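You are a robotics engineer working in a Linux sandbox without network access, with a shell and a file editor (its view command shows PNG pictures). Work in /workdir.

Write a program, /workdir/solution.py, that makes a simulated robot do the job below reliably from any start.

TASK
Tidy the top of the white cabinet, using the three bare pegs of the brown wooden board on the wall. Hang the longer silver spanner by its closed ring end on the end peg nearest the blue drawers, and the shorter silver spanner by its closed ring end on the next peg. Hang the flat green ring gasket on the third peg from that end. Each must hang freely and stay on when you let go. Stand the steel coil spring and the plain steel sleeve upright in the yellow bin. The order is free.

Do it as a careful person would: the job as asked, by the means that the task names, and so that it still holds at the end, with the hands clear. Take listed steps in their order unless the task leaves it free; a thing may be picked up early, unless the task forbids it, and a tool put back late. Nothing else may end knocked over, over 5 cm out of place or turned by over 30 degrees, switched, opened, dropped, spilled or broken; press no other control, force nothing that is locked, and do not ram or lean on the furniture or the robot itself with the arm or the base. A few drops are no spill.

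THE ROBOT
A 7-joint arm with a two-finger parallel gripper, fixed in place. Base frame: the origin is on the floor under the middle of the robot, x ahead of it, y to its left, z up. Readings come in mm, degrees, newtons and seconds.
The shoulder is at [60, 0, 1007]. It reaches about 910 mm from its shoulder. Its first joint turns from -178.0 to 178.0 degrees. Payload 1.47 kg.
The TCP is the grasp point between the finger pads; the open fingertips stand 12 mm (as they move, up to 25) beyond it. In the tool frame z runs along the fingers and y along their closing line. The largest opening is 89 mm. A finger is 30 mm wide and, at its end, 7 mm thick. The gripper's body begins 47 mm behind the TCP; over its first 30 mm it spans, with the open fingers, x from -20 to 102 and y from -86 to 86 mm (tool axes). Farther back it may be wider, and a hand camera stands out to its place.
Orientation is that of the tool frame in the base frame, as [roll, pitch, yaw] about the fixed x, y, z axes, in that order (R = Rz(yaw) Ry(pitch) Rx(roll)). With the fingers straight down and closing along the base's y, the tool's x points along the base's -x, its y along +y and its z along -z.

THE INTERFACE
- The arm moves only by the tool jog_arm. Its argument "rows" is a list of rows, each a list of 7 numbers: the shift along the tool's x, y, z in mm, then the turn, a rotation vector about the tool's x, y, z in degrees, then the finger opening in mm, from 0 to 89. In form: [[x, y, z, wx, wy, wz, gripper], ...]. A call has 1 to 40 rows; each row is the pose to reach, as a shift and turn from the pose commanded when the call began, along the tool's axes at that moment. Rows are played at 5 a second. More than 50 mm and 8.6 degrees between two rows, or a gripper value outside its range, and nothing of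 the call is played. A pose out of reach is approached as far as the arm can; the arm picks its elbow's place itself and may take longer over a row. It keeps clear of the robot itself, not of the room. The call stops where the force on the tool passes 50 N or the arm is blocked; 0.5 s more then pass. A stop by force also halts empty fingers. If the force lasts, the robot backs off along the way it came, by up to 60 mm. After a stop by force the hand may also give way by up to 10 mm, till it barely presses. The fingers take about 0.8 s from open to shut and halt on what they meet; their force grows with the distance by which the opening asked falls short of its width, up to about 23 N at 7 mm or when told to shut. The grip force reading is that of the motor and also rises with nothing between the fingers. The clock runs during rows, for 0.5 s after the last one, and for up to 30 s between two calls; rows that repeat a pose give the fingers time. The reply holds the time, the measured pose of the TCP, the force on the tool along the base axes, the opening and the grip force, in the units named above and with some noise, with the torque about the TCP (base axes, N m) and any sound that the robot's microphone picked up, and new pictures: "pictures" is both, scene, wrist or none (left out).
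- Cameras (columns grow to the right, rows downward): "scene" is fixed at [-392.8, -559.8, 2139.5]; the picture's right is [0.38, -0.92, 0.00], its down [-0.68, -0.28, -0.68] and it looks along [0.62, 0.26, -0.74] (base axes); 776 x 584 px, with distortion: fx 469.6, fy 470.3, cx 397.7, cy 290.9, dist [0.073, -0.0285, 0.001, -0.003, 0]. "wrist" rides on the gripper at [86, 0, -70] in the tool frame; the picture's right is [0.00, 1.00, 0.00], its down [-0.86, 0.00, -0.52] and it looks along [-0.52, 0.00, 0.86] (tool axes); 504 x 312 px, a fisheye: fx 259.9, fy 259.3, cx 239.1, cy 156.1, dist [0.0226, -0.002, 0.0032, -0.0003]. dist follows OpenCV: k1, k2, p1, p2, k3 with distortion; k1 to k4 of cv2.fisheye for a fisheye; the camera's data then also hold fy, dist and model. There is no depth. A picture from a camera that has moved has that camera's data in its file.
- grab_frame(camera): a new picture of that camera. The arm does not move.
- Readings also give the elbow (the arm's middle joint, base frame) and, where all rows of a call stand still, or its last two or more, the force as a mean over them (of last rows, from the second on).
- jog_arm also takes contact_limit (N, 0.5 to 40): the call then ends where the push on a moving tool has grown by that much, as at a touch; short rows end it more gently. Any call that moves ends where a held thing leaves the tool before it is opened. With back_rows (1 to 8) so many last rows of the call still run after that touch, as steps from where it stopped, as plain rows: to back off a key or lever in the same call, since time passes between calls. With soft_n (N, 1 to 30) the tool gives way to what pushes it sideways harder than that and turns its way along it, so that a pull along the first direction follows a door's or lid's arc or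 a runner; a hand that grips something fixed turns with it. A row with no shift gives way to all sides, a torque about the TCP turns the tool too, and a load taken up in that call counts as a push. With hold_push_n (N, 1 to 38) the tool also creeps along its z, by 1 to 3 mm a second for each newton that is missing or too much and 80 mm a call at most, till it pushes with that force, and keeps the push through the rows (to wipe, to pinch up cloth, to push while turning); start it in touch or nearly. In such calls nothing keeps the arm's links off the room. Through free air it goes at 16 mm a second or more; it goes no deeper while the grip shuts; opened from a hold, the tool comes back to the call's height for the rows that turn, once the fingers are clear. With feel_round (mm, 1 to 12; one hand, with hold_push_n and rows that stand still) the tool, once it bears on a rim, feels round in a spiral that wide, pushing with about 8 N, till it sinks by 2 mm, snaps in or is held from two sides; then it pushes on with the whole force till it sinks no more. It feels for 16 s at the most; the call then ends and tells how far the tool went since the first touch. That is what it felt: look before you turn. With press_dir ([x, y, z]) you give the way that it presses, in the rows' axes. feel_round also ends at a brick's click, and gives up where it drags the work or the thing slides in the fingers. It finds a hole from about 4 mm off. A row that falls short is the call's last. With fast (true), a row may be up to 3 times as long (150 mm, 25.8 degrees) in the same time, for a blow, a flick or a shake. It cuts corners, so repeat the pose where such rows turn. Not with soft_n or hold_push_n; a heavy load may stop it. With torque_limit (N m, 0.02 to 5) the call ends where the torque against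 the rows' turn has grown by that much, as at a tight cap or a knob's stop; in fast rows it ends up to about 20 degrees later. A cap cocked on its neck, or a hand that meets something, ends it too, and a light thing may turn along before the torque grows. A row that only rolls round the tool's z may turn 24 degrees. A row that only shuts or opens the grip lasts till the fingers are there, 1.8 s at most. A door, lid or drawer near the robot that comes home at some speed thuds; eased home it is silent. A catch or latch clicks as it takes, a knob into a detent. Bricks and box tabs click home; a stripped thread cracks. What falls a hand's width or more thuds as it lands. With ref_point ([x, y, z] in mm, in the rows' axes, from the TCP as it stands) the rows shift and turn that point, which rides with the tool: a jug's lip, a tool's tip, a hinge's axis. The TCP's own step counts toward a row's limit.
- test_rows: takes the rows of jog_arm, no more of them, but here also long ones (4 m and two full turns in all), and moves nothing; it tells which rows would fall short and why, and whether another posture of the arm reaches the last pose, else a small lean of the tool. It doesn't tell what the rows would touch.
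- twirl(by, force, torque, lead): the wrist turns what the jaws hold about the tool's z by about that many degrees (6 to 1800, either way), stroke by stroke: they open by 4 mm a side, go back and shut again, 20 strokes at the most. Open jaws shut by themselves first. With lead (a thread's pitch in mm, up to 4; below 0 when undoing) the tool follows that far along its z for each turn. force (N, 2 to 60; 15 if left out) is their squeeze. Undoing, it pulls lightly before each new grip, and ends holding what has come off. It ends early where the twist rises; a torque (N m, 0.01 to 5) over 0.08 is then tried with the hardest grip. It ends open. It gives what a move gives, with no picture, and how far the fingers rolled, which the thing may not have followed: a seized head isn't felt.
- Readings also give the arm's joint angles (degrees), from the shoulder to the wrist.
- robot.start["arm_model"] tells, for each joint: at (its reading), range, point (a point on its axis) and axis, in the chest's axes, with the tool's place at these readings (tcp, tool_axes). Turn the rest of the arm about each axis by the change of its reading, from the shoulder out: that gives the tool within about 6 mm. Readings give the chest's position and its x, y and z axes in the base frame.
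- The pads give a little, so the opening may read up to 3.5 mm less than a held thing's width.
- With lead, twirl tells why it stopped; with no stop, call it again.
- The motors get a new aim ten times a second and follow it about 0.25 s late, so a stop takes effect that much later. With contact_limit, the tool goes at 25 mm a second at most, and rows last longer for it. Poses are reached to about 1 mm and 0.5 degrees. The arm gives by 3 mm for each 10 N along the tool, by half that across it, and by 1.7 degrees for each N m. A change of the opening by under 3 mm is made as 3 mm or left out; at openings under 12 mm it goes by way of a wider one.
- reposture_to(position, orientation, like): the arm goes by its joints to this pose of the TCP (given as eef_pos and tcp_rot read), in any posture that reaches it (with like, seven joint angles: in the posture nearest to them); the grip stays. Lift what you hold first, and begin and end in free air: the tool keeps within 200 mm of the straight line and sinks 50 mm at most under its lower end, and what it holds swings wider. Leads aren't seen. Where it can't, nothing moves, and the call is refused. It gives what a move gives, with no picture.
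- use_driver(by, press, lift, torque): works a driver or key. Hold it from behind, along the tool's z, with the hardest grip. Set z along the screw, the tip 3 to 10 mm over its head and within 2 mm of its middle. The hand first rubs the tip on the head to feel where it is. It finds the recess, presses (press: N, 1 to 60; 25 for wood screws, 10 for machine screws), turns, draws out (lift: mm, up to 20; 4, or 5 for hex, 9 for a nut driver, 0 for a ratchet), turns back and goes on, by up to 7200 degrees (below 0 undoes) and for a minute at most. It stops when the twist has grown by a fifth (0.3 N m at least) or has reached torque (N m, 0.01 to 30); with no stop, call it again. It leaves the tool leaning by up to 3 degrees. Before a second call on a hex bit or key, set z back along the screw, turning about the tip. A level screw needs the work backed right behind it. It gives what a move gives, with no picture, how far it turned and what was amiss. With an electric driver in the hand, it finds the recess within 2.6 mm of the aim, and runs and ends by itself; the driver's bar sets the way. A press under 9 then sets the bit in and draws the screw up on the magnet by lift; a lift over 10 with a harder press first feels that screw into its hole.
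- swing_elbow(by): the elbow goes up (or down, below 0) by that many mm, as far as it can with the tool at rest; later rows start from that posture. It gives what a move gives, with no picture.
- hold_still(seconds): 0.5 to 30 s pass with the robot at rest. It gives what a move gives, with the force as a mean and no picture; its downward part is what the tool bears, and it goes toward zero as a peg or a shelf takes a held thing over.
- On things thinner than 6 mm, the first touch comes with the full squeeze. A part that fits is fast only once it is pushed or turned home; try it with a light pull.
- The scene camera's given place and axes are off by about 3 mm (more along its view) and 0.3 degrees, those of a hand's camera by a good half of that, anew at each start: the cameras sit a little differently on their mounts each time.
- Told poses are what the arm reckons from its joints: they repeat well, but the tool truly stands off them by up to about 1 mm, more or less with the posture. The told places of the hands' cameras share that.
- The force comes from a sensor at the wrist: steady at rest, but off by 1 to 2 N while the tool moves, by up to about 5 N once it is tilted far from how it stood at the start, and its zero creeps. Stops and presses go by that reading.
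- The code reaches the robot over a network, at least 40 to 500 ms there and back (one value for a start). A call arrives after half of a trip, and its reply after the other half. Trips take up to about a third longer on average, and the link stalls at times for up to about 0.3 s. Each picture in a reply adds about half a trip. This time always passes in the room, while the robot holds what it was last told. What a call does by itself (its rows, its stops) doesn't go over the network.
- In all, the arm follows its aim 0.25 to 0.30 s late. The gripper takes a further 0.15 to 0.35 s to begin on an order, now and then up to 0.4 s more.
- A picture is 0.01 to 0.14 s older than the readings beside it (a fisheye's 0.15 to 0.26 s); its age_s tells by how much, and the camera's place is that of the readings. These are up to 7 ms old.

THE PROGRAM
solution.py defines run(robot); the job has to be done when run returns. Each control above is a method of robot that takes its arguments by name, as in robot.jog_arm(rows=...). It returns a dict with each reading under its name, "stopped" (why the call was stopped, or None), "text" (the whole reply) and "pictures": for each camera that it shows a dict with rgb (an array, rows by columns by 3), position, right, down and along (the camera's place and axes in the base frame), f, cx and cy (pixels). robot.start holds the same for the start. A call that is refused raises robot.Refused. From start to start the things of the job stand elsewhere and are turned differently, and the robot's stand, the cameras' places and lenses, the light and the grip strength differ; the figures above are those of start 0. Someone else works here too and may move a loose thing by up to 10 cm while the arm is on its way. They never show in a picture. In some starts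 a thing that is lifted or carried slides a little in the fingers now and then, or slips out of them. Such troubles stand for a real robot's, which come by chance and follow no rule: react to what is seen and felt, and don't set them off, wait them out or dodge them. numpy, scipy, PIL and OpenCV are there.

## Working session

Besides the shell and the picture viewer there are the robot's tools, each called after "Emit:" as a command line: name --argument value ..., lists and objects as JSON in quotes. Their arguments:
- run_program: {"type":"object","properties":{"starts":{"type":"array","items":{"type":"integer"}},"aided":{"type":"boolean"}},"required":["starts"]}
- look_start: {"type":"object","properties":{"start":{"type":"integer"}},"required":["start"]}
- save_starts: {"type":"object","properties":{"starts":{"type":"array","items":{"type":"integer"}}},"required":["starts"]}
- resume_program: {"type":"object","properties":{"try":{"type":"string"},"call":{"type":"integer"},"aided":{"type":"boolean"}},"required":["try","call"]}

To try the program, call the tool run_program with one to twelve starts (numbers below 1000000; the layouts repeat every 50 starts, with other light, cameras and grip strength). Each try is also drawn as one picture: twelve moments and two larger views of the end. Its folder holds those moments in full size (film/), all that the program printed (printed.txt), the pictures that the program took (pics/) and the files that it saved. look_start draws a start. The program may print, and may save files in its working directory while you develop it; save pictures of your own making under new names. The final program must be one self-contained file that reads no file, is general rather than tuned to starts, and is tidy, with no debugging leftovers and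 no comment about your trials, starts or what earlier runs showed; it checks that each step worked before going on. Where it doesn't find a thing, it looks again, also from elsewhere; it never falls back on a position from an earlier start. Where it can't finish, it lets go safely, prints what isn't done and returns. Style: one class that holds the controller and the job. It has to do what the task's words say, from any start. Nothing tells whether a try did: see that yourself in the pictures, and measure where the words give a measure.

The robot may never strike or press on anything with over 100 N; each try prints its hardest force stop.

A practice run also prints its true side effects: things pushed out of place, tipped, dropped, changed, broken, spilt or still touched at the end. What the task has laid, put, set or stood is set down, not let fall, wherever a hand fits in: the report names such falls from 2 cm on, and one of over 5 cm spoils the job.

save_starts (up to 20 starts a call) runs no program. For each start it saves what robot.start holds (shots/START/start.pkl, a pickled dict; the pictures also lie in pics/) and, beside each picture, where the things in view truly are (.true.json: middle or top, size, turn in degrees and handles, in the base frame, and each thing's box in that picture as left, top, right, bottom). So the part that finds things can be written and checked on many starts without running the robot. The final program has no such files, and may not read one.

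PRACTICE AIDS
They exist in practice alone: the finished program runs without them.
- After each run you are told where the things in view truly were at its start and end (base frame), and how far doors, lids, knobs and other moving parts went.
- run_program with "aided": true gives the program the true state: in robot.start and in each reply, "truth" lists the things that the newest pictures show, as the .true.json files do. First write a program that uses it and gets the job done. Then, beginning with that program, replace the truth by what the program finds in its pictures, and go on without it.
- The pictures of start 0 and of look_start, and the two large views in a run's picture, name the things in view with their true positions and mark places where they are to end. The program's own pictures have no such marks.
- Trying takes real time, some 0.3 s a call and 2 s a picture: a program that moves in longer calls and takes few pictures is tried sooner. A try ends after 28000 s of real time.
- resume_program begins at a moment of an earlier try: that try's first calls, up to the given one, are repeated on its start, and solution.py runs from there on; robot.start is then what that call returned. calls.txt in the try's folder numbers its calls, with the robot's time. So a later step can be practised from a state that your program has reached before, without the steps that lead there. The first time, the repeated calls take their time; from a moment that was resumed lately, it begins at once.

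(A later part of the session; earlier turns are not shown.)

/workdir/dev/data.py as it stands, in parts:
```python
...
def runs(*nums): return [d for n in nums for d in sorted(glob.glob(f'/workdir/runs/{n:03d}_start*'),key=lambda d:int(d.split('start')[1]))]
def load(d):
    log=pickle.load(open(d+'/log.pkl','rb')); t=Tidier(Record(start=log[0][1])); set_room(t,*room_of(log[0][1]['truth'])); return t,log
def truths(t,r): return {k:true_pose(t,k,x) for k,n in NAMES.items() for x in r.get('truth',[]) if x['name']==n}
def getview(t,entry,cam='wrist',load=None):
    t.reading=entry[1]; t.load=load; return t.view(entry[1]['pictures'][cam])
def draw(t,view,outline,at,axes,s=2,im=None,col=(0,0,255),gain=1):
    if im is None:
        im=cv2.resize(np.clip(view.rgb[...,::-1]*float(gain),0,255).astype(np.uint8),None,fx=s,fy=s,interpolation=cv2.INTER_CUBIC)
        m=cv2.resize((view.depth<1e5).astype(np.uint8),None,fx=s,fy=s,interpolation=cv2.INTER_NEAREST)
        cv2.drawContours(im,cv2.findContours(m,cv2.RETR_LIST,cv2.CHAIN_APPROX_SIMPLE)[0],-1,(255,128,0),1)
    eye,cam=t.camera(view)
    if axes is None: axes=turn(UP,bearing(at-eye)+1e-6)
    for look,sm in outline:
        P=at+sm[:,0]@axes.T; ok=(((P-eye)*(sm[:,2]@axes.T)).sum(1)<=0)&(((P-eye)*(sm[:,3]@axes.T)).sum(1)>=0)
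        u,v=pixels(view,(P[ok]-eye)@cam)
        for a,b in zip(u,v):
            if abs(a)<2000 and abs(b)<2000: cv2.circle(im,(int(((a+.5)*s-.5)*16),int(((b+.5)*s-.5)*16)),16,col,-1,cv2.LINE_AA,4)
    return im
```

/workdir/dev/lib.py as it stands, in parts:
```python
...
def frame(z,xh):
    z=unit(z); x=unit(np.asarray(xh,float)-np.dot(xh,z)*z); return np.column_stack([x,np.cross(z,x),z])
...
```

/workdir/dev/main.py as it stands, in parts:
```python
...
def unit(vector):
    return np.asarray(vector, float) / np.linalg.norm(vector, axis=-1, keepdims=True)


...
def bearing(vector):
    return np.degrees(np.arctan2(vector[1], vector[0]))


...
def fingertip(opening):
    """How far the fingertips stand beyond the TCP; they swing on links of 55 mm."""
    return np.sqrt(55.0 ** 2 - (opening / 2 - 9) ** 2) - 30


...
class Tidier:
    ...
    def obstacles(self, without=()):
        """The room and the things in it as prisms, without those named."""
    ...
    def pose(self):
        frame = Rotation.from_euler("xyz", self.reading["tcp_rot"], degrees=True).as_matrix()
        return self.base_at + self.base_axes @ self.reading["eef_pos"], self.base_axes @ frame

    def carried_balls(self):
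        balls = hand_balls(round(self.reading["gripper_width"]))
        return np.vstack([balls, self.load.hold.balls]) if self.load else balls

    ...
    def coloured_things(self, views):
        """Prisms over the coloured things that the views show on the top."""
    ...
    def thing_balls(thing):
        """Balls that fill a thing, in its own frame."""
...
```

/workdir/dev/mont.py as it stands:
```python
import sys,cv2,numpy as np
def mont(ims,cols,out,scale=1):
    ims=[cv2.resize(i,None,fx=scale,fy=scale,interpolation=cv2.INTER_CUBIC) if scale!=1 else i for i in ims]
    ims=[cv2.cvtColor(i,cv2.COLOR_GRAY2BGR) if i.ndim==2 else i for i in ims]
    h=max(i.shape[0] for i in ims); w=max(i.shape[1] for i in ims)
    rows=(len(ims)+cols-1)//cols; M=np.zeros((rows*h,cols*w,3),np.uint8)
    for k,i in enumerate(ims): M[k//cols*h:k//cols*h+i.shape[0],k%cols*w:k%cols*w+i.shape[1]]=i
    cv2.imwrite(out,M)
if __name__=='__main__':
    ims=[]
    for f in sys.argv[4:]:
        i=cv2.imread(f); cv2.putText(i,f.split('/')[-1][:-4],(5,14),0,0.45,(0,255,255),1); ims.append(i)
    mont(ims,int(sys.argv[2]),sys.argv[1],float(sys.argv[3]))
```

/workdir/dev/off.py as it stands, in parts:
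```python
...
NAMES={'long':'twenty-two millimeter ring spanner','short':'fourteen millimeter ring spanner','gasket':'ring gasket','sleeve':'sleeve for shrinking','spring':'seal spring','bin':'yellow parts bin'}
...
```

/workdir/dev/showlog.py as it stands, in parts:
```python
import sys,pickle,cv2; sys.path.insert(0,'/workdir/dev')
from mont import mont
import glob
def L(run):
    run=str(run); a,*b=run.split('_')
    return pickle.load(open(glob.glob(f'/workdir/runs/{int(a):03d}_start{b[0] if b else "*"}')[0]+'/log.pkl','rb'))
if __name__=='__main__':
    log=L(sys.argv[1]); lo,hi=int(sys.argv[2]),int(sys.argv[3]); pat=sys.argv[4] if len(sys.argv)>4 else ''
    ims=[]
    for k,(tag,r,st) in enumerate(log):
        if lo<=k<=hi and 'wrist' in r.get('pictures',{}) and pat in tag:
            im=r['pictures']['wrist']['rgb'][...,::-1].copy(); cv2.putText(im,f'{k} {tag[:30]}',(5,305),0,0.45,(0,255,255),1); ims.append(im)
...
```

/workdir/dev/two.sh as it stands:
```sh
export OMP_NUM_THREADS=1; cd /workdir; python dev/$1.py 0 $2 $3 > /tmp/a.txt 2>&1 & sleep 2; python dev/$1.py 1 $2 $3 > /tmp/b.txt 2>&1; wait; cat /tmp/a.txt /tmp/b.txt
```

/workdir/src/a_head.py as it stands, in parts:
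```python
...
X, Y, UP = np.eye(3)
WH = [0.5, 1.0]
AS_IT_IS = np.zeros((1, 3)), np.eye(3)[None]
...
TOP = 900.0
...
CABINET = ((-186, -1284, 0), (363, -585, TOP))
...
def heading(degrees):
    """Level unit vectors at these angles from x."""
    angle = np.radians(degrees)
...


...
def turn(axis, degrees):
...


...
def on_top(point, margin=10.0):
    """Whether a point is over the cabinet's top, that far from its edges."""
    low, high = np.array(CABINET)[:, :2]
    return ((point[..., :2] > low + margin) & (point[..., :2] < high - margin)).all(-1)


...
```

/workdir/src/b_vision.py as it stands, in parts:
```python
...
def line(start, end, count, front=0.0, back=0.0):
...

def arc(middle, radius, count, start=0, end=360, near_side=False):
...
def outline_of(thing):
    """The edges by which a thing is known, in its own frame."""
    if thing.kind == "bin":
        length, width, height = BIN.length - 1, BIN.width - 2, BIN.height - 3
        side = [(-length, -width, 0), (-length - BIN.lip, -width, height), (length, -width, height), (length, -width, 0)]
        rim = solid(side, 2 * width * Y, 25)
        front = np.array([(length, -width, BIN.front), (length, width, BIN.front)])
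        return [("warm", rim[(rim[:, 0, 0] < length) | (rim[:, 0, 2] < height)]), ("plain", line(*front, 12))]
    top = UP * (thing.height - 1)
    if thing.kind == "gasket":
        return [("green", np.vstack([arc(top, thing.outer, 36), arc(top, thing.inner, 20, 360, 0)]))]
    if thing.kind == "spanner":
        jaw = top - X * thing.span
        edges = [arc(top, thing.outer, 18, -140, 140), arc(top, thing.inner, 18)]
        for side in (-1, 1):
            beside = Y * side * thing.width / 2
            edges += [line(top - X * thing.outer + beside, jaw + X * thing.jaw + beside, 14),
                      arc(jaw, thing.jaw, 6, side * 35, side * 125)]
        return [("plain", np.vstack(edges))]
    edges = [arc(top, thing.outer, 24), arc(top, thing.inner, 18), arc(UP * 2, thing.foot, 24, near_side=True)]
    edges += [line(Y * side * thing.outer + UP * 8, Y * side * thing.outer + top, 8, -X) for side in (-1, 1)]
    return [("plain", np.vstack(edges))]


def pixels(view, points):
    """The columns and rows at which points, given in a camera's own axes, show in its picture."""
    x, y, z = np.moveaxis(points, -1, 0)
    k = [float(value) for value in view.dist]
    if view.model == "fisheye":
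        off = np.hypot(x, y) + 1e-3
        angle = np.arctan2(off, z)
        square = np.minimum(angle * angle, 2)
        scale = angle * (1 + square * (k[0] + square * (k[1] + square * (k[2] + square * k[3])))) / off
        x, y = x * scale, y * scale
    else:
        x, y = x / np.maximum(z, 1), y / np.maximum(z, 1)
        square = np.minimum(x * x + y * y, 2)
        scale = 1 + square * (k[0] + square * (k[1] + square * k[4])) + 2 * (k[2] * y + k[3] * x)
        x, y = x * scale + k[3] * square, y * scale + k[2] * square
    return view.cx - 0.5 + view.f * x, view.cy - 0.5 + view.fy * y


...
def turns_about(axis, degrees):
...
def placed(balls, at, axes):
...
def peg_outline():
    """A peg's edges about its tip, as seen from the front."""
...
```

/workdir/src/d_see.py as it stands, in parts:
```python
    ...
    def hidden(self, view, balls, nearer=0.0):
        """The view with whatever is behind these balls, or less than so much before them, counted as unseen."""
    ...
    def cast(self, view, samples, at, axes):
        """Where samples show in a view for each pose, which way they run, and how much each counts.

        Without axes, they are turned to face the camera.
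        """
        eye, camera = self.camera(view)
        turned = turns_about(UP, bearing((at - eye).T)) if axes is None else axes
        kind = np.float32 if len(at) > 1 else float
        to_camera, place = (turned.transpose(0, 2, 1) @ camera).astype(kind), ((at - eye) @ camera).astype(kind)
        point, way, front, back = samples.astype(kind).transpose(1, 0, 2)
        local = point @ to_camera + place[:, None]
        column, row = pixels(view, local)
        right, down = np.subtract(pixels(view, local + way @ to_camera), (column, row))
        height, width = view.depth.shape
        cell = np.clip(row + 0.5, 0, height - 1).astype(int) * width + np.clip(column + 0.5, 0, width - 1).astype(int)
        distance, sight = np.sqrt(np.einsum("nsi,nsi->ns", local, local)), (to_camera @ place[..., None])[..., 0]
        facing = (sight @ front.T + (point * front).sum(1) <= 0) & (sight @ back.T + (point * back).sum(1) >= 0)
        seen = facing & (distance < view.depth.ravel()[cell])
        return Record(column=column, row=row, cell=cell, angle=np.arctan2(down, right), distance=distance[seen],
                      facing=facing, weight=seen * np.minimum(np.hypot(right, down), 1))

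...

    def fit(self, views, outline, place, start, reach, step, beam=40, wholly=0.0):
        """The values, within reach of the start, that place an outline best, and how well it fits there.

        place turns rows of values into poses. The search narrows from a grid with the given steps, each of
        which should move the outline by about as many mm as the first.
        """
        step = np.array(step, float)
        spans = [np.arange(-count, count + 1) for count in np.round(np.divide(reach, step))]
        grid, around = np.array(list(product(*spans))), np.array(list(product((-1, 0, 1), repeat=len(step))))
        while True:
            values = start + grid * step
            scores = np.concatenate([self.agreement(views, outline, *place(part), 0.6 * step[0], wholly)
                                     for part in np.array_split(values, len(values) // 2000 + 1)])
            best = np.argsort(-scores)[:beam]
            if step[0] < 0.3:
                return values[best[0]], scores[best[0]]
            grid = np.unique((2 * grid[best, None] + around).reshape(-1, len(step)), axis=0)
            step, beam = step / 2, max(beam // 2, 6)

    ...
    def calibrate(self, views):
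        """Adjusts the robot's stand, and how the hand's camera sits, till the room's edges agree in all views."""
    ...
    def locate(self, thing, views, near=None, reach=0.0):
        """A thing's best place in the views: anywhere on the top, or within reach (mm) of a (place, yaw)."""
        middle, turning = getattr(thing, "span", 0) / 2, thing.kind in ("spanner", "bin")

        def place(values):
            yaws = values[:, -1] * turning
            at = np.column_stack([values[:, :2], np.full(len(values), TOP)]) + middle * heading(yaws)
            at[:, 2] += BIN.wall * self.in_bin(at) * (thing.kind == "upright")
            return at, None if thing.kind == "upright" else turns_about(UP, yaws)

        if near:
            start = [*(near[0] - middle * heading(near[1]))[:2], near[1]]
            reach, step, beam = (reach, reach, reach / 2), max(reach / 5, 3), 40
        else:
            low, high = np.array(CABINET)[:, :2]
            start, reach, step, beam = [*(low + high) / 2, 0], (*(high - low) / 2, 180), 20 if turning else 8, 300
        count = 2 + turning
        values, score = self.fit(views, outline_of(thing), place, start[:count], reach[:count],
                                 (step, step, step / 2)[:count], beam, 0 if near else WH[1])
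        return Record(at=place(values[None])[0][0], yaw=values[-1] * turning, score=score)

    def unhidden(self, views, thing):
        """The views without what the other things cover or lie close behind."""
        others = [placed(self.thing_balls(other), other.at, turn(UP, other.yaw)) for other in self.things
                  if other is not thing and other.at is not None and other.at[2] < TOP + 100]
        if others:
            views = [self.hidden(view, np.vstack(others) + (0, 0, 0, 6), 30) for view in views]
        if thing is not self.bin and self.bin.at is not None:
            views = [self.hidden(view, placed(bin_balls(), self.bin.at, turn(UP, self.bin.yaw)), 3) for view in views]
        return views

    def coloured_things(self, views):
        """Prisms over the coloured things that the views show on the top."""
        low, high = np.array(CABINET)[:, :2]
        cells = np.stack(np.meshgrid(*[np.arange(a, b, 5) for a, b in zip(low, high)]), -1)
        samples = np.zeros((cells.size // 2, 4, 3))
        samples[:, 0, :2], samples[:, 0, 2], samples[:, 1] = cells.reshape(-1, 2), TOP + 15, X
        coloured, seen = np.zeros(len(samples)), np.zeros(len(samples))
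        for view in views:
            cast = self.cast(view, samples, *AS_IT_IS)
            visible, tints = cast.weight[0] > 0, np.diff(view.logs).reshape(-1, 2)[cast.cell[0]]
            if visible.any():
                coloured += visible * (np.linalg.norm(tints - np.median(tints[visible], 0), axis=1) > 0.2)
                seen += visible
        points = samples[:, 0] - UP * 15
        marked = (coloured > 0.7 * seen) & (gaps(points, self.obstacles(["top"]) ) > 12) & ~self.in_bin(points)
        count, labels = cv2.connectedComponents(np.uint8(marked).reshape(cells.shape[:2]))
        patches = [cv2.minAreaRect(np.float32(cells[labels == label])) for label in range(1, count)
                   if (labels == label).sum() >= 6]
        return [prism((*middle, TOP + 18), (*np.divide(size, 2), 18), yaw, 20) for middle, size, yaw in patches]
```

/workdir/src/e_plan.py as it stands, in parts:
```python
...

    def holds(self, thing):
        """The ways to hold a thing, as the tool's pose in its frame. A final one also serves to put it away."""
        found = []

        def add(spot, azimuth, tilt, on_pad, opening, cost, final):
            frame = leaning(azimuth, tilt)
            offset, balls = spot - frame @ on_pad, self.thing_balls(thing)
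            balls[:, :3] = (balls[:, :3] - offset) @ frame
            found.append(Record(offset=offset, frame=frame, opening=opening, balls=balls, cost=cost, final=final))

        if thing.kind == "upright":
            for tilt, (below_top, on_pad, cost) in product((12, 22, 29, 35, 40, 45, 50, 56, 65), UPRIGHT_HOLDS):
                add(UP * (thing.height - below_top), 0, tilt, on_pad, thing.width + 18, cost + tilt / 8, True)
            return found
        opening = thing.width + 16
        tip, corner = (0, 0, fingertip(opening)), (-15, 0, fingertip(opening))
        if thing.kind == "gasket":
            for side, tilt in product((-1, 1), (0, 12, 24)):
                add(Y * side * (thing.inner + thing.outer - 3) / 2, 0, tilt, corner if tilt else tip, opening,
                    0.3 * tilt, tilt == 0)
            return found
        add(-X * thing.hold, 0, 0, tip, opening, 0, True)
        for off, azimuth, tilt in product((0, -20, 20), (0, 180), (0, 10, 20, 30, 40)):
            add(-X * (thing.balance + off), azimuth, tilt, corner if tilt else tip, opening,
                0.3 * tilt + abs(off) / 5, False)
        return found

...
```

View /tmp/m.png

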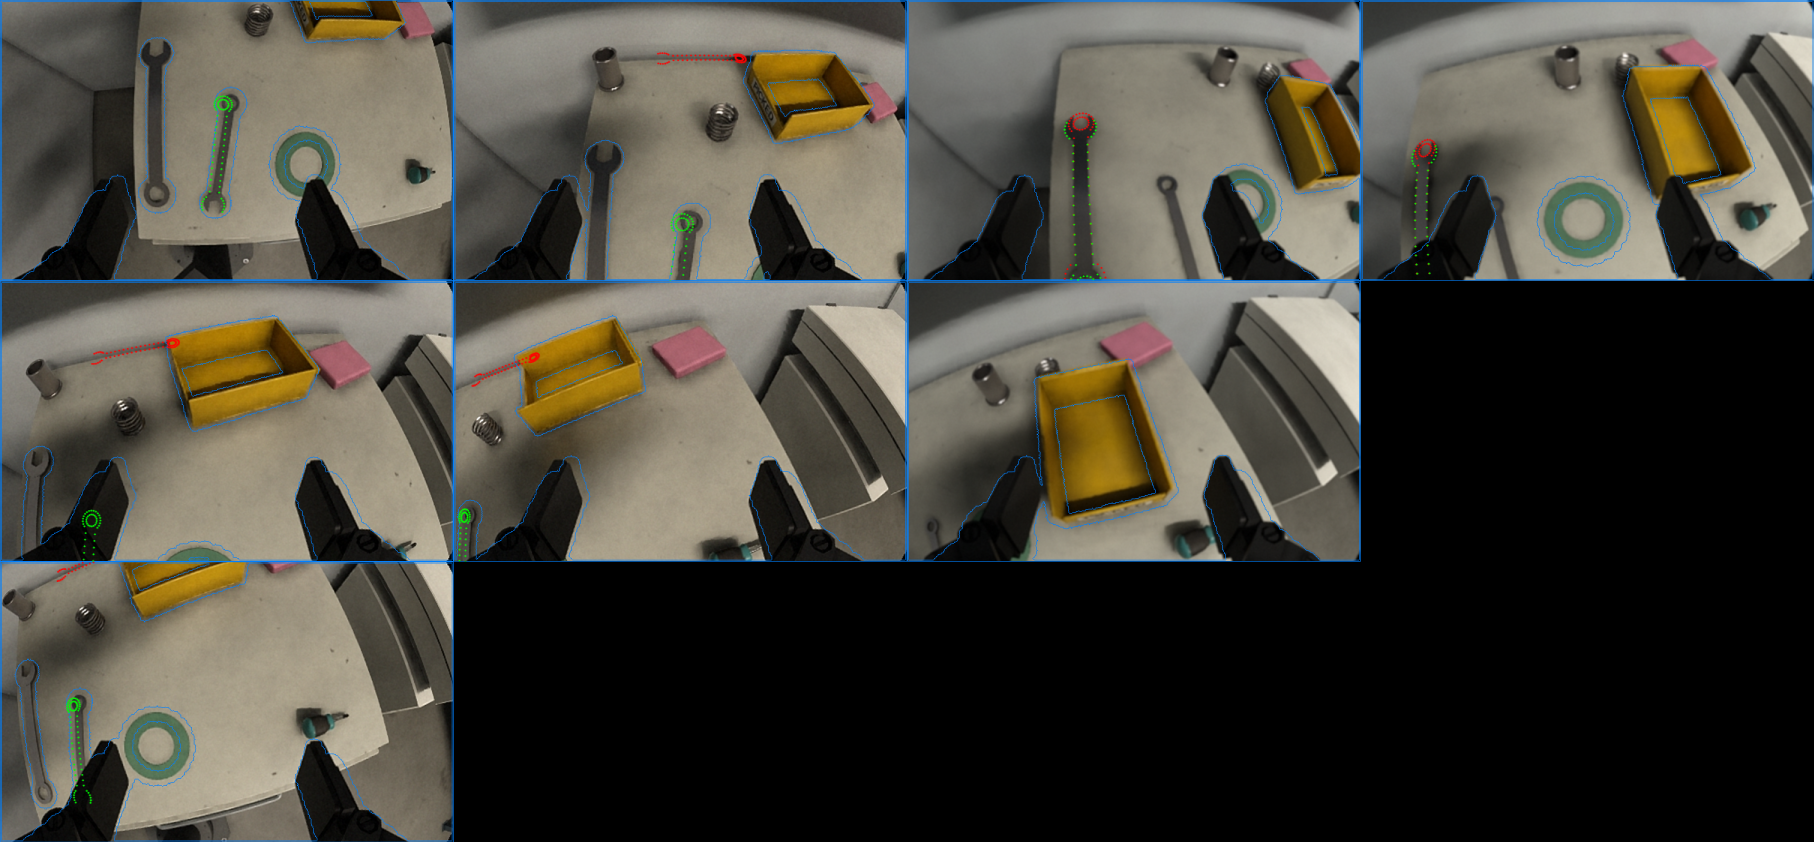

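```bash
cd /workdir && python - <<'EOF'
p='src/d_see.py'; s=open(p).read()
s=s.replace("""            at = np.column_stack([values[:, :2], np.full(len(values), TOP)]) + middle * heading(yaws)
""","""            at = np.column_stack([np.clip(values[:, :2], low + 20, high - 20), np.full(len(values), TOP)])
            at += middle * heading(yaws)
""")
s=s.replace("""        middle, turning = getattr(thing, "span", 0) / 2, thing.kind in ("spanner", "bin")
""","""        middle, turning = getattr(thing, "span", 0) / 2, thing.kind in ("spanner", "bin")
        low, high = np.array(CABINET)[:, :2]
""")
s=s.replace("""            low, high = np.array(CABINET)[:, :2]
            start, reach, step, beam""","""            start, reach, step, beam""")
open(p,'w').write(s)
p='src/b_vision.py'; s=open(p).read()
old=s[s.index("    edges = [arc(top, thing.outer, 24), arc(top, thing.inner, 18), arc(UP * 2"):s.index("def pixels")]
new='''    edges = [arc(top, thing.outer, 24), arc(top, thing.inner, 18), arc(UP * 2, thing.foot, 24, near_side=True)]
    if thing.name == "sleeve" or WH[2] in (0, 2):
        edges += [line(Y * side * thing.outer + UP * 8, Y * side * thing.outer + top, 8, -X) for side in (-1, 1)]
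    if thing.name != "sleeve" and WH[2]:
        edges += [arc(UP * z, thing.outer, 20, near_side=True) for z in (11, 21, 30, 40)]
    return [("plain", np.vstack(edges))]


'''
s=s.replace(old,new); open(p,'w').write(s)
p='src/a_head.py'; s=open(p).read(); s=s.replace("WH = [0.5, 1.0]","WH = [0.5, 1.0, 0]"); open(p,'w').write(s)
EOF
cat > dev/t7.py <<'EOF'
import sys; sys.path.insert(0,'/workdir/dev')
from data import *
np.set_printoptions(precision=0)
for d in runs(13,14)[int(sys.argv[1])::2]:
    t,log=load(d); T={}; E=[]
    for e in log[1:]:
        if e[0].startswith('take'): break
        T.update(truths(t,e[1]))
        if 'wrist' in e[1].get('pictures',{}): E.append(e)
    V=[getview(t,e) for e in E]; s=d.split('start')[1].rjust(3); t0=time.time()
    t.calibrate(V[:7]); N=V[7:]; V=V[2:7]
    for k in ('bin','gasket','long','short','sleeve','spring'):
        th=getattr(t,k); U=t.unhidden(V,th)
        B=placed(t.thing_balls(th),T[k][0],turn(UP,T[k][1])) if k!='bin' else np.zeros((1,4)); B[:,3]+=8
        if k in('long','short'): s+=f' {k} ({t.locate(th,[t.hidden(v,B,200) for v in U]).score:.2f})'
        if k=='spring':
            for WH[2] in (0,1,2):
                f=t.locate(th,U); g=t.locate(th,[t.hidden(v,B,200) for v in U]); s+=f' | {f.score:.2f} {np.linalg.norm(f.at-T[k][0]):.0f} ({g.score:.2f})'
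                if N:
                    g=t.locate(th,t.unhidden([N[0]],th),(f.at,0),20); o=t.locate(th,[N[1]],T['sleeve'],40); s+=f' near {g.score:.2f} {np.linalg.norm(g.at-T[k][0]):.0f} o {o.score:.2f}'
        th.at,th.yaw=T[k]
    print(s,flush=True)
EOF
bash dev/two.sh t7
```

```text
  0 long (0.30) short (0.36) | 0.36 1 (0.26) | 0.26 1 (0.26) | 0.31 1 (0.26)
  8 long (0.36) short (0.32) | 0.36 2 (0.26) | 0.33 1 (0.26) | 0.33 1 (0.27)
 51 long (0.31) short (0.34) | 0.39 0 (0.26) near 0.35 3 o 0.39 | 0.35 0 (0.26) near 0.32 1 o 0.30 | 0.35 0 (0.26) near 0.31 2 o 0.31
 55 long (0.31) short (0.33) | 0.37 1 (0.29) near 0.37 0 o 0.40 | 0.32 2 (0.27) near 0.36 3 o 0.30 | 0.35 2 (0.27) near 0.36 3 o 0.32
 57 long (0.35) short (0.36) | 0.37 2 (0.29) near 0.44 1 o 0.38 | 0.29 3 (0.29) near 0.35 1 o 0.40 | 0.34 2 (0.29) near 0.37 1 o 0.39
 60 long (0.34) short (0.36) | 0.41 0 (0.28) near 0.48 0 o 0.39 | 0.33 0 (0.28) near 0.40 0 o 0.31 | 0.36 0 (0.29) near 0.40 0 o 0.32
 62 long (0.30) short (0.34) | 0.39 1 (0.25) near 0.40 1 o 0.38 | 0.33 1 (0.28) near 0.35 3 o 0.30 | 0.35 1 (0.27) near 0.35 3 o 0.32
 64 long (0.32) short (0.32) | 0.39 1 (0.28) near 0.41 1 o 0.40 | 0.31 1 (0.29) near 0.36 1 o 0.31 | 0.34 1 (0.29) near 0.37 1 o 0.32
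  4 long (0.30) short (0.35) | 0.40 2 (0.26) | 0.40 3 (0.27) | 0.40 3 (0.28)
 19 long (0.28) short (0.25) | 0.39 1 (0.26) | 0.34 1 (0.28) | 0.37 1 (0.28)
 52 long (0.31) short (0.25) | 0.39 1 (0.23) near 0.47 2 o 0.37 | 0.32 1 (0.23) near 0.44 2 o 0.38 | 0.35 1 (0.23) near 0.45 2 o 0.37
 56 long (0.29) short (0.32) | 0.37 0 (0.28) near 0.40 0 o 0.42 | 0.29 2 (0.29) near 0.39 3 o 0.31 | 0.33 0 (0.29) near 0.40 3 o 0.33
 59 long (0.31) short (0.29) | 0.38 2 (0.26) near 0.42 1 o 0.39 | 0.34 2 (0.27) near 0.36 2 o 0.30 | 0.36 2 (0.27) near 0.37 2 o 0.32
 61 long (0.34) short (0.34) | 0.35 0 (0.30) near 0.40 2 o 0.40 | 0.31 504 (0.31) near 0.00 538 o 0.30 | 0.32 0 (0.32) near 0.37 2 o 0.31
 63 long (0.31) short (0.34) | 0.44 0 (0.27) near 0.43 0 o 0.39 | 0.36 0 (0.29) near 0.39 2 o 0.29 | 0.39 0 (0.29) near 0.40 2 o 0.30
 65 long (0.30) short (0.27) | 0.39 1 (0.27) near 0.41 1 o 0.39 | 0.36 1 (0.28) near 0.36 1 o 0.31 | 0.36 1 (0.29) near 0.37 1 o 0.32
```

```bash
cd /workdir && python dev/showlog.py 13_0 10 200 && grep -n "wrist" runs/013_start0/calls.log | cut -c1-60 | tr '\n' ';' | cut -c1-2500
```

```text
4:4 picture ['wrist'];6:6 picture ['wrist'];8:8 survey>see_again>picture ['wrist'];11:11 survey>see_again>picture ['wrist'];13:13 survey>see_again>picture ['wrist'];15:15 survey>see_again>picture ['wrist'];17:17 survey>see_again>picture ['wrist'];22:22 take>see_again>picture ['wrist'];24:24 take>see_again>picture ['wrist'];34:34 hang>picture ['wrist'];36:36 hang>picture ['wrist'];38:38 hang>see_ring>picture ['wrist'];42:42 hang>picture ['wrist'];44:44 hang>picture ['wrist'];48:48 hang>picture ['wrist'];52:52 take>see_again>picture ['wrist'];54:54 take>see_again>picture ['wrist'];62:62 hang>picture ['wrist'];64:64 hang>picture ['wrist'];66:66 hang>see_ring>picture ['wrist'];69:69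 hang>picture ['wrist'];71:71 hang>picture ['wrist'];75:75 hang>picture ['wrist'];79:79 take>see_again>picture ['wrist'];81:81 take>see_again>picture ['wrist'];93:92 hang>picture ['wrist'];95:94 hang>picture ['wrist'];97:96 hang>see_ring>picture ['wrist'];100:99 hang>picture ['wrist'];102:101 hang>picture ['wrist'];106:105 hang>picture ['wrist'];110:109 take>see_again>picture ['wrist'];112:111 take>see_again>picture ['wrist'];118:117 stand_in_bin>see_again>picture ['wrist'];123:122 stand_in_bin>see_again>picture ['wrist'];127:126 take>see_again>picture ['wrist'];129:128 take>see_again>picture ['wrist'];135:134 stand_in_bin>see_again>picture ['wrist'];140:139 stand_in_bin>see_again>picture ['wrist'];
```

```bash
cd /workdir && python - <<'EOF'
p='src/b_vision.py'; s=open(p).read()
old=s[s.index("    if thing.name == \"sleeve\" or WH[2]"):s.index("def pixels")]
new='''    edges += [line(Y * side * thing.outer + UP * 8, Y * side * thing.outer + top, 8, -X) for side in (-1, 1)]
    return [("plain", np.vstack(edges))]


'''
s=s.replace(old,new); open(p,'w').write(s)
p='dev/t7.py'; s=open(p).read()
s=s[:s.index("        if k in('long','short')")]+'''        if k=='spring':
            g=t.locate(th,[t.hidden(v,B,200) for v in U]); s+=f' ({g.score:.2f}) {g.at} {T[k][0]}'
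        th.at,th.yaw=T[k]
    print(s,[np.array(p)[[0,1,3,4]] for p in t.coloured_things(t.unhidden(V,None))],flush=True)
'''
open(p,'w').write(s)
EOF
bash dev/two.sh t7
```

```text
  0 (0.26) [ -125. -1136.   900.] [  248. -1000.   900.] [array([  255., -1206.,    49.,    67.]), array([ -132., -1191.,     9.,     3.]), array([ -143., -1145.,    11.,     8.])]
  8 (0.26) [ -117. -1135.   900.] [  33. -886.  900.] [array([  254., -1208.,    49.,    70.]), array([ -128., -1149.,    10.,    12.])]
 51 (0.26) [ -120. -1146.   900.] [-127. -986.  900.] [array([  253., -1205.,    49.,    71.]), array([ -134., -1149.,    10.,    12.])]
 55 (0.29) [ -124. -1136.   900.] [ 220. -864.  900.] [array([  -86., -1235.,     3.,    53.]), array([  255., -1205.,    49.,    70.]), array([ -136., -1149.,    10.,    15.])]
 57 (0.29) [ -113. -1134.   900.] [ 286. -860.  900.] [array([  254., -1204.,    49.,    70.]), array([ -124., -1149.,    10.,    12.])]
 60 (0.28) [  -95. -1118.   900.] [ 179. -821.  900.] [array([  252., -1196.,    50.,    78.]), array([ -104., -1156.,     2.,     8.]), array([ -106., -1116.,     8.,    15.])]
 62 (0.25) [  110. -1036.   900.] [ 194. -836.  900.] [array([  254., -1205.,    49.,    71.]), array([  -74., -1152.,    12.,    22.])]
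 64 (0.28) [  -94. -1114.   900.] [  225. -1036.   900.] [array([  256., -1205.,    49.,    72.]), array([ -106., -1156.,    11.,     4.]), array([ -106., -1112.,     8.,    15.])]
  4 (0.26) [ -127. -1140.   900.] [   6. -719.  900.] [array([  255., -1207.,    49.,    69.]), array([ -138., -1192.,     8.,     2.]), array([ -137., -1148.,    16.,     9.])]
 19 (0.26) [ -100. -1152.   900.] [ 199. -773.  900.] [array([  256., -1205.,    51.,    68.]), array([ -106., -1146.,     8.,    15.])]
 52 (0.23) [  -75. -1155.   900.] [ 291. -843.  900.] [array([  254., -1207.,    50.,    69.]), array([  -81., -1192.,     2.,     5.]), array([  -76., -1146.,     8.,     5.])]
 56 (0.28) [  -96. -1125.   900.] [ 290. -939.  900.] [array([  256., -1205.,    49.,    72.]), array([ -106., -1166.,    11.,     4.]), array([ -106., -1122.,     8.,    15.])]
 59 (0.26) [  -96. -1120.   900.] [ 182. -802.  900.] [array([  255., -1209.,    50.,    70.]), array([ -105., -1159.,    10.,     2.]), array([ -106., -1116.,    15.,     8.]), array([  276., -1106.,    28.,     2.])]
 61 (0.30) [  -97. -1135.   900.] [ 274. -789.  900.] [array([  255., -1206.,    50.,    71.]), array([ -106., -1176.,    10.,     2.]), array([ -107., -1133.,    16.,     8.])]
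 63 (0.27) [  -98. -1117.   900.] [ 235. -860.  900.] [array([  252., -1205.,    52.,    73.]), array([ -106., -1159.,    10.,     5.]), array([ -106., -1112.,    15.,     8.])]
 65 (0.27) [ -102. -1130.   900.] [  95. -811.  900.] [array([  256., -1205.,    50.,    69.]), array([ -106., -1122.,     8.,    15.])]
```

```bash
cd /workdir && python dev/showlog.py 13_0 105 200
```

```text
(no output)
```

View /tmp/m.png

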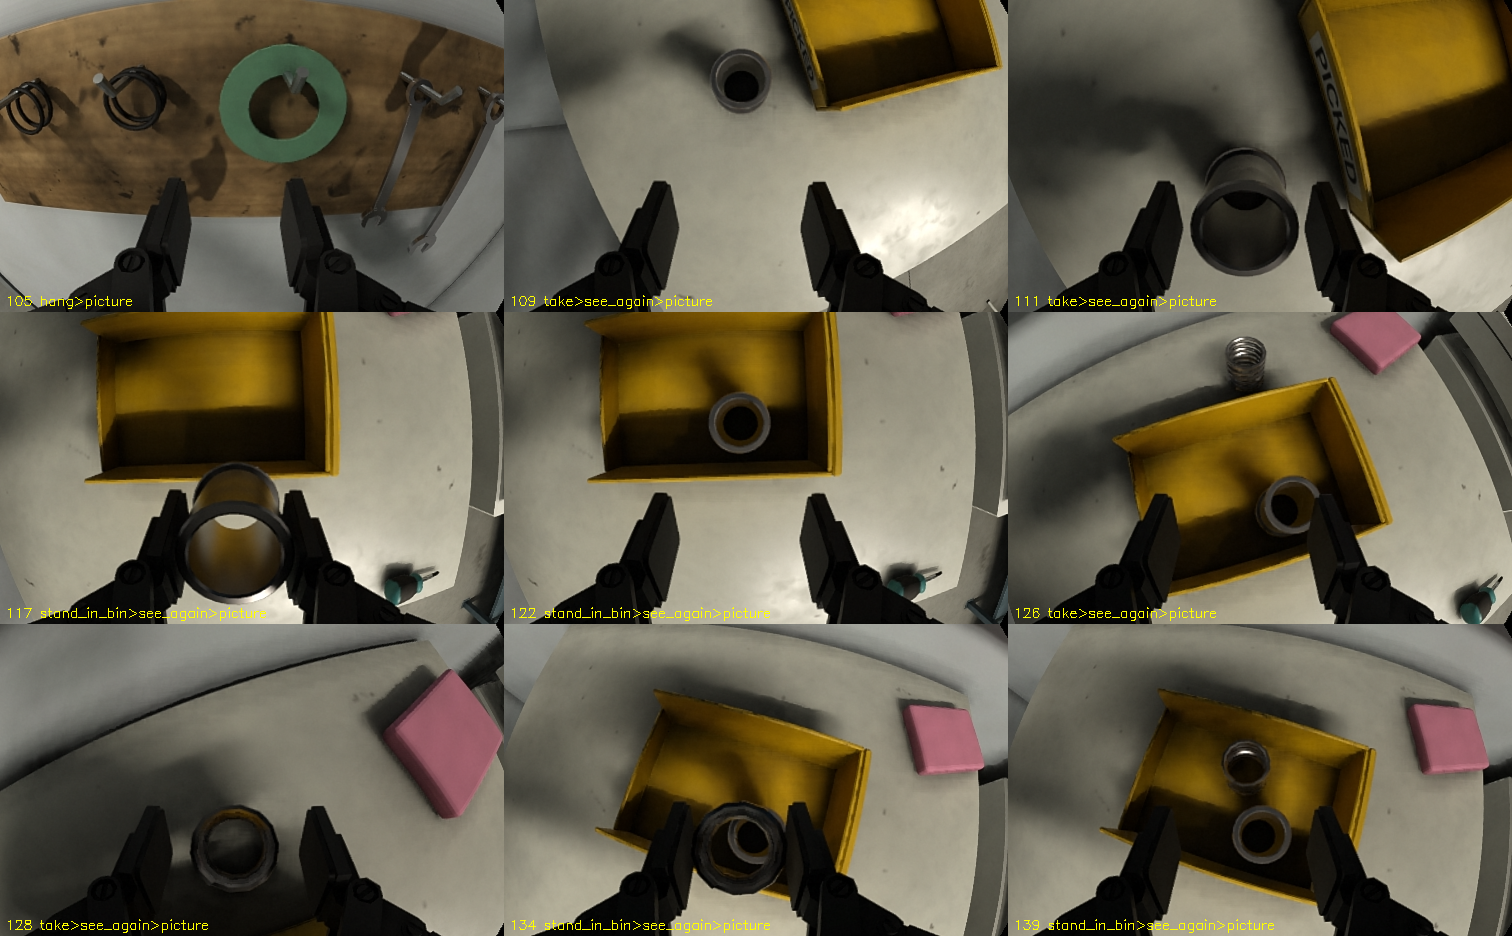

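```bash
cd /workdir && python - <<'EOF'
p='src/d_see.py'; s=open(p).read()
s=s.replace('''        Without axes, they are turned to face the camera.
        """
        eye, camera = self.camera(view)
        turned = turns_about(UP, bearing((at - eye).T)) if axes is None else axes
        kind = np.float32 if len(at) > 1 else float
        to_camera, place = (turned.transpose(0, 2, 1) @ camera).astype(kind), ((at - eye) @ camera).astype(kind)
''','''        For a round thing only its axis is given; the samples are then turned about it to face the camera.
        """
        eye, camera = self.camera(view)
        if axes.ndim == 2:
            side = unit(np.cross(axes, at - eye) + 1e-9)
            axes = np.stack([np.cross(side, axes), side, axes], -1)
        kind = np.float32 if len(at) > 1 else float
        to_camera, place = (axes.transpose(0, 2, 1) @ camera).astype(kind), ((at - eye) @ camera).astype(kind)
''')
s=s.replace('''            return at, None if thing.kind == "upright" else turns_about(UP, yaws)
''','''            return at, posed(thing, turns_about(UP, yaws))
''')
s=s.replace('''        others = [placed(self.thing_balls(other), other.at, turn(UP, other.yaw)) for other in self.things
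                  if other is not thing and other.at is not None and other.at[2] < TOP + 100]
''','''        others = [placed(self.thing_balls(other), other.at, turn(UP, other.yaw)) for other in self.things
                  if other is not thing and other.at is not None and other.at[2] < TOP + 100]
        others += [[(*patch[:3], 22)] for patch in self.clutter]
''')
s=s.replace('''                coloured += visible * (np.linalg.norm(tints - np.median(tints[visible], 0), axis=1) > 0.2)
''','''                tints = tints - np.median(tints[visible], 0)
                coloured += visible * (np.linalg.norm(tints, axis=1) > 0.2) * (tints[:, 1] > -0.1)
''')
s=s.replace('''"""Prisms over the coloured things that the views show on the top."""''','''"""Prisms over the coloured things that the views show on the top. Yellow is the bin or its reflection."""''')
s=s.replace('''self.obstacles(["top"]) ) > 12)''','''self.obstacles(["top"])) > 12)''')
s+='''
    def fit_load(self, view):
        """The hold that the load is in by this view, how far it is from the one assumed, and how well it fits."""
        (at, frame), thing, hold = self.pose, self.load.thing, self.load.hold
        pads = np.array([0, 0, fingertip(self.load.width) - 8])

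        def in_tool(values):
            turns = turns_about(Y, values[:, 3])
            return pads + values[:, :3] - turns @ (pads + hold.offset @ hold.frame), turns @ hold.frame.T

        def place(values):
            middles, axes = in_tool(values)
            return at + middles @ frame.T, posed(thing, frame @ axes)

        values, score = self.fit([view], outline_of(thing), place, np.zeros(4), (21, 0, 6, 18), (3, 1.5, 3, 3), 100)
        (middle,), (axes,) = in_tool(values[None])
        return Record(hold=self.hold_of(thing, -middle @ axes, axes.T, hold.opening), values=values, score=score)

    def fit_tip(self, views, peg):
        def place(values):
            return values, np.broadcast_to(np.eye(3), (len(values), 3, 3))

        return self.fit(views, [("plain", peg_outline())], place, PEG_TIPS[peg], (6, 4, 6), (2, 2, 2))

    def fit_hung(self, thing, views):
        """Where a thing hangs on its peg, and how well that fits the views."""
        def place(values):
            axes = turns_about(Y, values[:, 1]) @ turns_about(UP, values[:, 2]) @ turns_about(X, values[:, 3])
            axes = axes @ aim(-Y, UP)
            rest = PEG_TIPS[thing.peg] * X + values[:, :1] * Y + UP * (PEG_HEIGHT + PEG_RADIUS)
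            return rest - axes @ (thing.inner, 0, thing.height / 2), axes

        values, score = self.fit(views, outline_of(thing), place, (-40, 0, 0, 0), (36, 6, 32, 4), (6, 3, 8, 4), 100)
        return Record(at=place(values[None])[0][0], values=values, score=score)
'''
open(p,'w').write(s)
p='src/b_vision.py'; s=open(p).read()
s=s.replace("Y * side * thing.outer + top, 8, -X) for side","Y * side * thing.outer + top, 8) for side")
s=s.replace('''def pixels(view''','''def posed(thing, axes):
    """What its outline needs of a thing's axes: of a tube, only the one that it is round about."""
    return axes[..., 2] if thing.kind == "upright" else axes


def pixels(view''')
open(p,'w').write(s)
p='src/e_plan.py'; s=open(p).read()
s=s.replace('''            offset, balls = spot - frame @ on_pad, self.thing_balls(thing)
            balls[:, :3] = (balls[:, :3] - offset) @ frame
            found.append(Record(offset=offset, frame=frame, opening=opening, balls=balls, cost=cost, final=final))
''','''            found.append(self.hold_of(thing, spot - frame @ on_pad, frame, opening, cost, final))
''')
s=s.replace('''    def holds(self, thing):
        """The ways to hold a thing, as the tool's pose in its frame. A final one also serves to put it away."""
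''','''    def hold_of(self, thing, offset, frame, opening, cost=0.0, final=True):
        """A hold is the tool's pose in a thing's frame. A final one also serves to put the thing away."""
        balls = placed(self.thing_balls(thing), -offset @ frame, frame.T)
        return Record(offset=offset, frame=frame, opening=opening, balls=balls, cost=cost, final=final)

    def holds(self, thing):
        """The ways to hold a thing."""
''')
open(p,'w').write(s)
p='dev/data.py'; s=open(p).read()
s=s.replace("    if axes is None: axes=turn(UP,bearing(at-eye)+1e-6)\n","    if axes is None: axes=UP\n    if axes.ndim==1: axes=aim(axes,at-eye+1e-6)\n")
open(p,'w').write(s)
EOF
cat > dev/t8.py <<'EOF'
import sys; sys.path.insert(0,'/workdir/dev')
from data import *
np.set_printoptions(precision=1)
ims=[]
for d in runs(12,13)[int(sys.argv[1])::2]:
    t,log=load(d); E=[e for e in log[1:] if 'wrist' in e[1].get('pictures',{}) and len(e[1]['pictures'])==1]
    n=[i for i,e in enumerate(E) if e[0].startswith('take')][0]
    t.calibrate([getview(t,e) for e in E[:n]]); print(d.split('/')[-1]); by={x.name:x for x in t.things+[t.bin]}; side=[]; last=None; s=''
    for e in E[n:]:
        tag,r,st=e; T=truths(t,r)
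        for k,(a,y) in st['things'].items(): by[k].at,by[k].yaw=a,y
        if st['load']:
            th=last=by[st['load'][0]]; key=[k for k in NAMES if getattr(t,k) is th][0]
            L=Record(thing=th,hold=t.hold_of(th,*st['load'][1:],60),width=r['gripper_width'])
            if tag.startswith('hang>see') or not tag.startswith('hang'):
                v=getview(t,e); t.load=L; t0=time.time(); f=t.fit_load(v)
                s+=f' HAND {key} {f.score:.2f} {f.values} {time.time()-t0:.1f}s'
                if th.kind!='upright':
                    ring=lambda h:(UP*th.height/2-h.offset)@h.frame
                    s+=f' ring {ring(f.hold)-ring(L.hold)}'
                    L.hold=f.hold; V=[getview(t,x,load=L) for x in side+[e]]
                    for sub in (V[:1],V[1:2],V[::2],V): a,sc=t.fit_tip(sub,th.peg); s+=f' tip {a-PEG_TIPS[th.peg]} {sc:.2f}'
                    side=[]
                elif tag.startswith('stand'):
                    v=getview(t,e,load=L); g=t.locate(t.bin,t.unhidden([v],t.bin),(t.bin.at,t.bin.yaw),30); s+=f' bin {g.score:.2f} {np.linalg.norm(g.at-t.bin.at):.0f}'
                print('  ',s); s=''
            elif len(side)<2 and not getattr(t,'thr',0): side.append(e)
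            if tag.startswith('hang>see'): t.thr=1
        elif tag.startswith('hang'):
            t.thr=0; v=getview(t,e); f=t.fit_hung(last,[v]); o=Record(**{**vars(last),'peg':(last.peg+1)%3}); print('      hung',f'{f.score:.2f}',f.values,f'other peg {t.fit_hung(o,[v]).score:.2f}')
        elif tag.startswith(('take','stand','park')):
            v=getview(t,e); at=t.pose[0]
            if tag.startswith('take'):
                nxt=[x[2]['load'] for x in log[[id(x) for x in log].index(id(e)):] if x[2]['load']]
                if not nxt: continue
                th=by[nxt[0][0]]
            else: th=last
            key=[k for k in NAMES if getattr(t,k) is th][0]
            if key not in T: s+=' notruth'; continue
            g=t.locate(th,t.unhidden([v],th),T[key],30); s+=f' {tag[:4]} {key} {g.score:.2f} {(g.at-T[key][0])[:2]} {(g.yaw-T[key][1])*(th.kind=="spanner"):.1f}'
            if th.kind=='spanner':
                g=t.locate(th,t.unhidden([v],th),(T[key][0]-heading(T[key][1])*th.span,T[key][1]+180),15); s+=f' flip {g.score:.2f}'
            s+=' |'
    print('  ',s)
EOF
bash dev/two.sh t8
```

```text
012_start3
    take long 0.53 [1.3 0.7] 0.4 flip 0.37 | take long 0.54 [1.3 0.2] 0.1 flip 0.43 | HAND long 0.51 [-0.4 -0.5  4.5  3. ] 0.1s ring [-0.3 -0.5  0.5] tip [ 2.2  4.8 -2.2] 0.47 tip [ 0.2 -2.8  0.5] 0.57 tip [ 2.2  4.8 -2.2] 0.47 tip [ 0.  -1.2  0. ] 0.50
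      hung 0.60 [-46.6   0.6 -11.2   2.6] other peg 0.16
    take short 0.58 [-1.9  0.6] 0.3 flip 0.36 | take short 0.54 [-1.7  0.1] 0.1 flip 0.34 | HAND short 0.53 [-2.2 -0.4 -2.2  0.6] 0.1s ring [-2.2 -0.4 -2.9] tip [ 0.2 -1.2  0. ] 0.56 tip [ 0.2 -2.   0.5] 0.53 tip [ 0.2 -1.2  0. ] 0.56 tip [ 0.  -2.   0.5] 0.56
      hung 0.55 [-49.8   0.   -1.2   3.5] other peg 0.20
    take gasket 0.59 [-1.5  0.2] -0.0 | take gasket 0.61 [-2.1  0. ] -0.0 | HAND gasket 0.48 [-1.5 -1.3  4.9 -1.9] 0.1s ring [-1.7 -1.3  4.9] tip [-7.8  4.5 -3.5] 0.17 tip [-5.5  4.5 -2.8] 0.36 tip [ 0.5 -1.2 -1.2] 0.25 tip [ 2.   1.2 -3.8] 0.24
      hung 0.58 [-36.8  -3.    0.2  -0.8] other peg 0.18
    take sleeve 0.51 [-2.6  0.2] 0.0 | take sleeve 0.49 [-1.5  0.8] 0.0 | HAND sleeve 0.56 [  0.    0.3  -4.3 -16.1] 0.1s bin 0.49 5
    stan sleeve 0.58 [-1.5  0.8] 0.0 | take spring 0.34 [-3.4 -0.2] -0.0 | take spring 0.36 [-0.2 -2.4] -0.0 | HAND spring 0.46 [-10.9   0.2   7.3  12.6] 0.1s bin 0.52 5
    stan spring 0.53 [-1.7  1.3] 0.0 |
013_start4
    take long 0.59 [ 0.8 -0.2] -0.1 flip 0.40 | take long 0.53 [0.9 0.4] -0.3 flip 0.41 | HAND long 0.53 [-0.2  0.7  4.1  3.6] 0.1s ring [-0.1  0.7 -0.5] tip [ 3.2  5.8 -2.2] 0.48 tip [ 1.5 -1.5  0.8] 0.53 tip [ 0.  -0.8  1.2] 0.48 tip [ 0.8  1.2 -0.5] 0.44
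      hung 0.59 [-45.2  -0.6  13.2   2.2] other peg 0.18
    take short 0.63 [0.6 0.3] -0.5 flip 0.45 | take short 0.45 [0.4 0.5] -0.5 flip 0.36 | HAND short 0.57 [ 1.1  1.3 -2.8  0.4] 0.1s ring [ 1.2  1.3 -3.3] tip [-0.8 -2.2  1.8] 0.53 tip [ 1.5 -2.5  1. ] 0.56 tip [-0.8 -2.2  1.8] 0.53 tip [ 1.   0.2 -0.2] 0.51
      hung 0.47 [-59.3  -2.5  20.    6. ] other peg 0.20
    take gasket 0.60 [0.8 0.2] -0.0 | take gasket 0.58 [ 0.2 -0.2] -0.0 | HAND gasket 0.57 [ 2.2 -0.8  2.4 -0.6] 0.1s ring [ 2.2 -0.8  2.4] tip [-0.5 -0.2  7. ] 0.45 tip [ 6.5 -4.  -4.2] 0.19 tip [ 2.2 -4.2  6.8] 0.40 tip [-0.2  0.8 -0.5] 0.29
      hung 0.49 [-40.8  -0.6  -6.2   2.1] other peg 0.20
    take spring 0.42 [-0.2 -0.9] -0.0 | take spring 0.34 [1.3 0.4] -0.0 | HAND spring 0.48 [ -4.9   0.5   4.9 -13.5] 0.2s bin 0.44 3
    stan spring 0.44 [1.5 0.2] -0.0 | take sleeve 0.55 [ 0.9 -0.2] 0.0 | take sleeve 0.38 [ 0.2 -1.9] 0.0 | take sleeve 0.60 [ 0.4 -0.9] 0.0 | take sleeve 0.52 [ 0.2 -0.9] 0.0 | HAND sleeve 0.52 [ 2.2  0.2 -1.5  3.8] 0.1s bin 0.46 11
    stan sleeve 0.44 [ 0.9 -1.7] 0.0 |
013_start19
    take long 0.53 [0.  0.2] -0.1 flip 0.36 | take long 0.49 [ 1.1 -0.6] -0.2 flip 0.40 | take long 0.58 [ 1.6 -0.2] 0.3 flip 0.37 | take long 0.57 [ 1.7 -0.4] 0.4 flip 0.51 | HAND long 0.49 [-2.8  0.5  3.6  8.8] 0.1s ring [-3.1  0.5 -7.8] tip [1.  2.  0.2] 0.47 tip [ 2.5 -4.5  2.5] 0.57 tip [1.  2.  0.2] 0.47 tip [0.8 1.  0. ] 0.41
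   
013_start0
    take long 0.60 [ 0.4 -1.3] 0.0 flip 0.42 | take long 0.49 [ 0.8 -0.8] 0.1 flip 0.44 | HAND long 0.50 [0.2 0.4 3.  3.4] 0.1s ring [ 0.3  0.4 -1.4] tip [ 2.5  5.8 -2.2] 0.37 tip [0.  0.2 0. ] 0.55 tip [ 2.5  5.8 -2.2] 0.37 tip [0.  0.2 0. ] 0.47
      hung 0.59 [-48.6  -0.8  12.2   3.6] other peg 0.16
    take short 0.57 [ 0.3 -0.9] 0.3 flip 0.36 | take short 0.50 [ 0.4 -1.3] 0.0 flip 0.34 | HAND short 0.55 [-1.5  1.2 -2.6  0.2] 0.1s ring [-1.5  1.2 -2.8] tip [ 0.5  1.2 -0.5] 0.48 tip [ 1.2 -1.8  1.5] 0.51 tip [ 0.5  1.2 -0.5] 0.48 tip [0.2 0.8 0.2] 0.50
      hung 0.58 [-46.8  -0.4   4.5   2.5] other peg 0.20
    take gasket 0.63 [ 0.6 -0.6] -0.0 | take gasket 0.62 [ 0.2 -0.6] -0.0 | HAND gasket 0.56 [-2.4  1.1  1.1  0.2] 0.1s ring [-2.4  1.1  1.1] tip [-6.8 -5.8 -7.8] 0.18 tip [ 0.5 -1.5  4.8] 0.42 tip [ 1.   1.5 -1.5] 0.23 tip [0.2 0.8 0. ] 0.25
      hung 0.45 [-39.1  -2.2   2.8  -2.4] other peg 0.18
    take sleeve 0.53 [ 0.8 -1.5] 0.0 | take sleeve 0.36 [-0.6 -1.1] 0.0 | HAND sleeve 0.47 [ 1.7  0.7 -1.5 -1.7] 0.1s bin 0.48 3
    stan sleeve 0.47 [-0.6 -0.4] 0.0 | take spring 0.40 [ 1.5 -1.5] -0.0 | take spring 0.34 [ 0.9 -0.6] -0.0 | HAND spring 0.46 [ -6.6  -0.2   7.1 -11.4] 0.1s bin 0.54 3
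    stan spring 0.45 [-1.3 -1.9] -0.0 |
013_start8
    take long 0.57 [-0.6  0.6] 0.0 flip 0.37 | take long 0.50 [-1.3 -1.6] -0.6 flip 0.43 | HAND long 0.62 [17.2  0.4  5.1 -0.6] 0.1s ring [17.2  0.4  6.4] tip [-7.8 -5.8 -7.8] 0.00 tip [-7.8 -5.8 -7.8] 0.00 tip [-7.8 -5.8 -7.8] 0.00 tip [-7.8 -5.8 -7.8] 0.00
    park long 0.59 [-2.3  0.4] -0.1 flip 0.42 | take long 0.60 [4.3 0.6] 0.0 flip 0.44 | take long 0.53 [-1.1 -0.2] -0.1 flip 0.45 | HAND long 0.49 [-2.1  0.2  3.   9.2] 0.1s ring [-2.4  0.2 -8.9] tip [ 1.5  4.8 -2.2] 0.37 tip [-4.   0.5 -1.5] 0.42 tip [ 1.5  4.8 -2.2] 0.37 tip [-0.8 -0.2  0.2] 0.37
   
```

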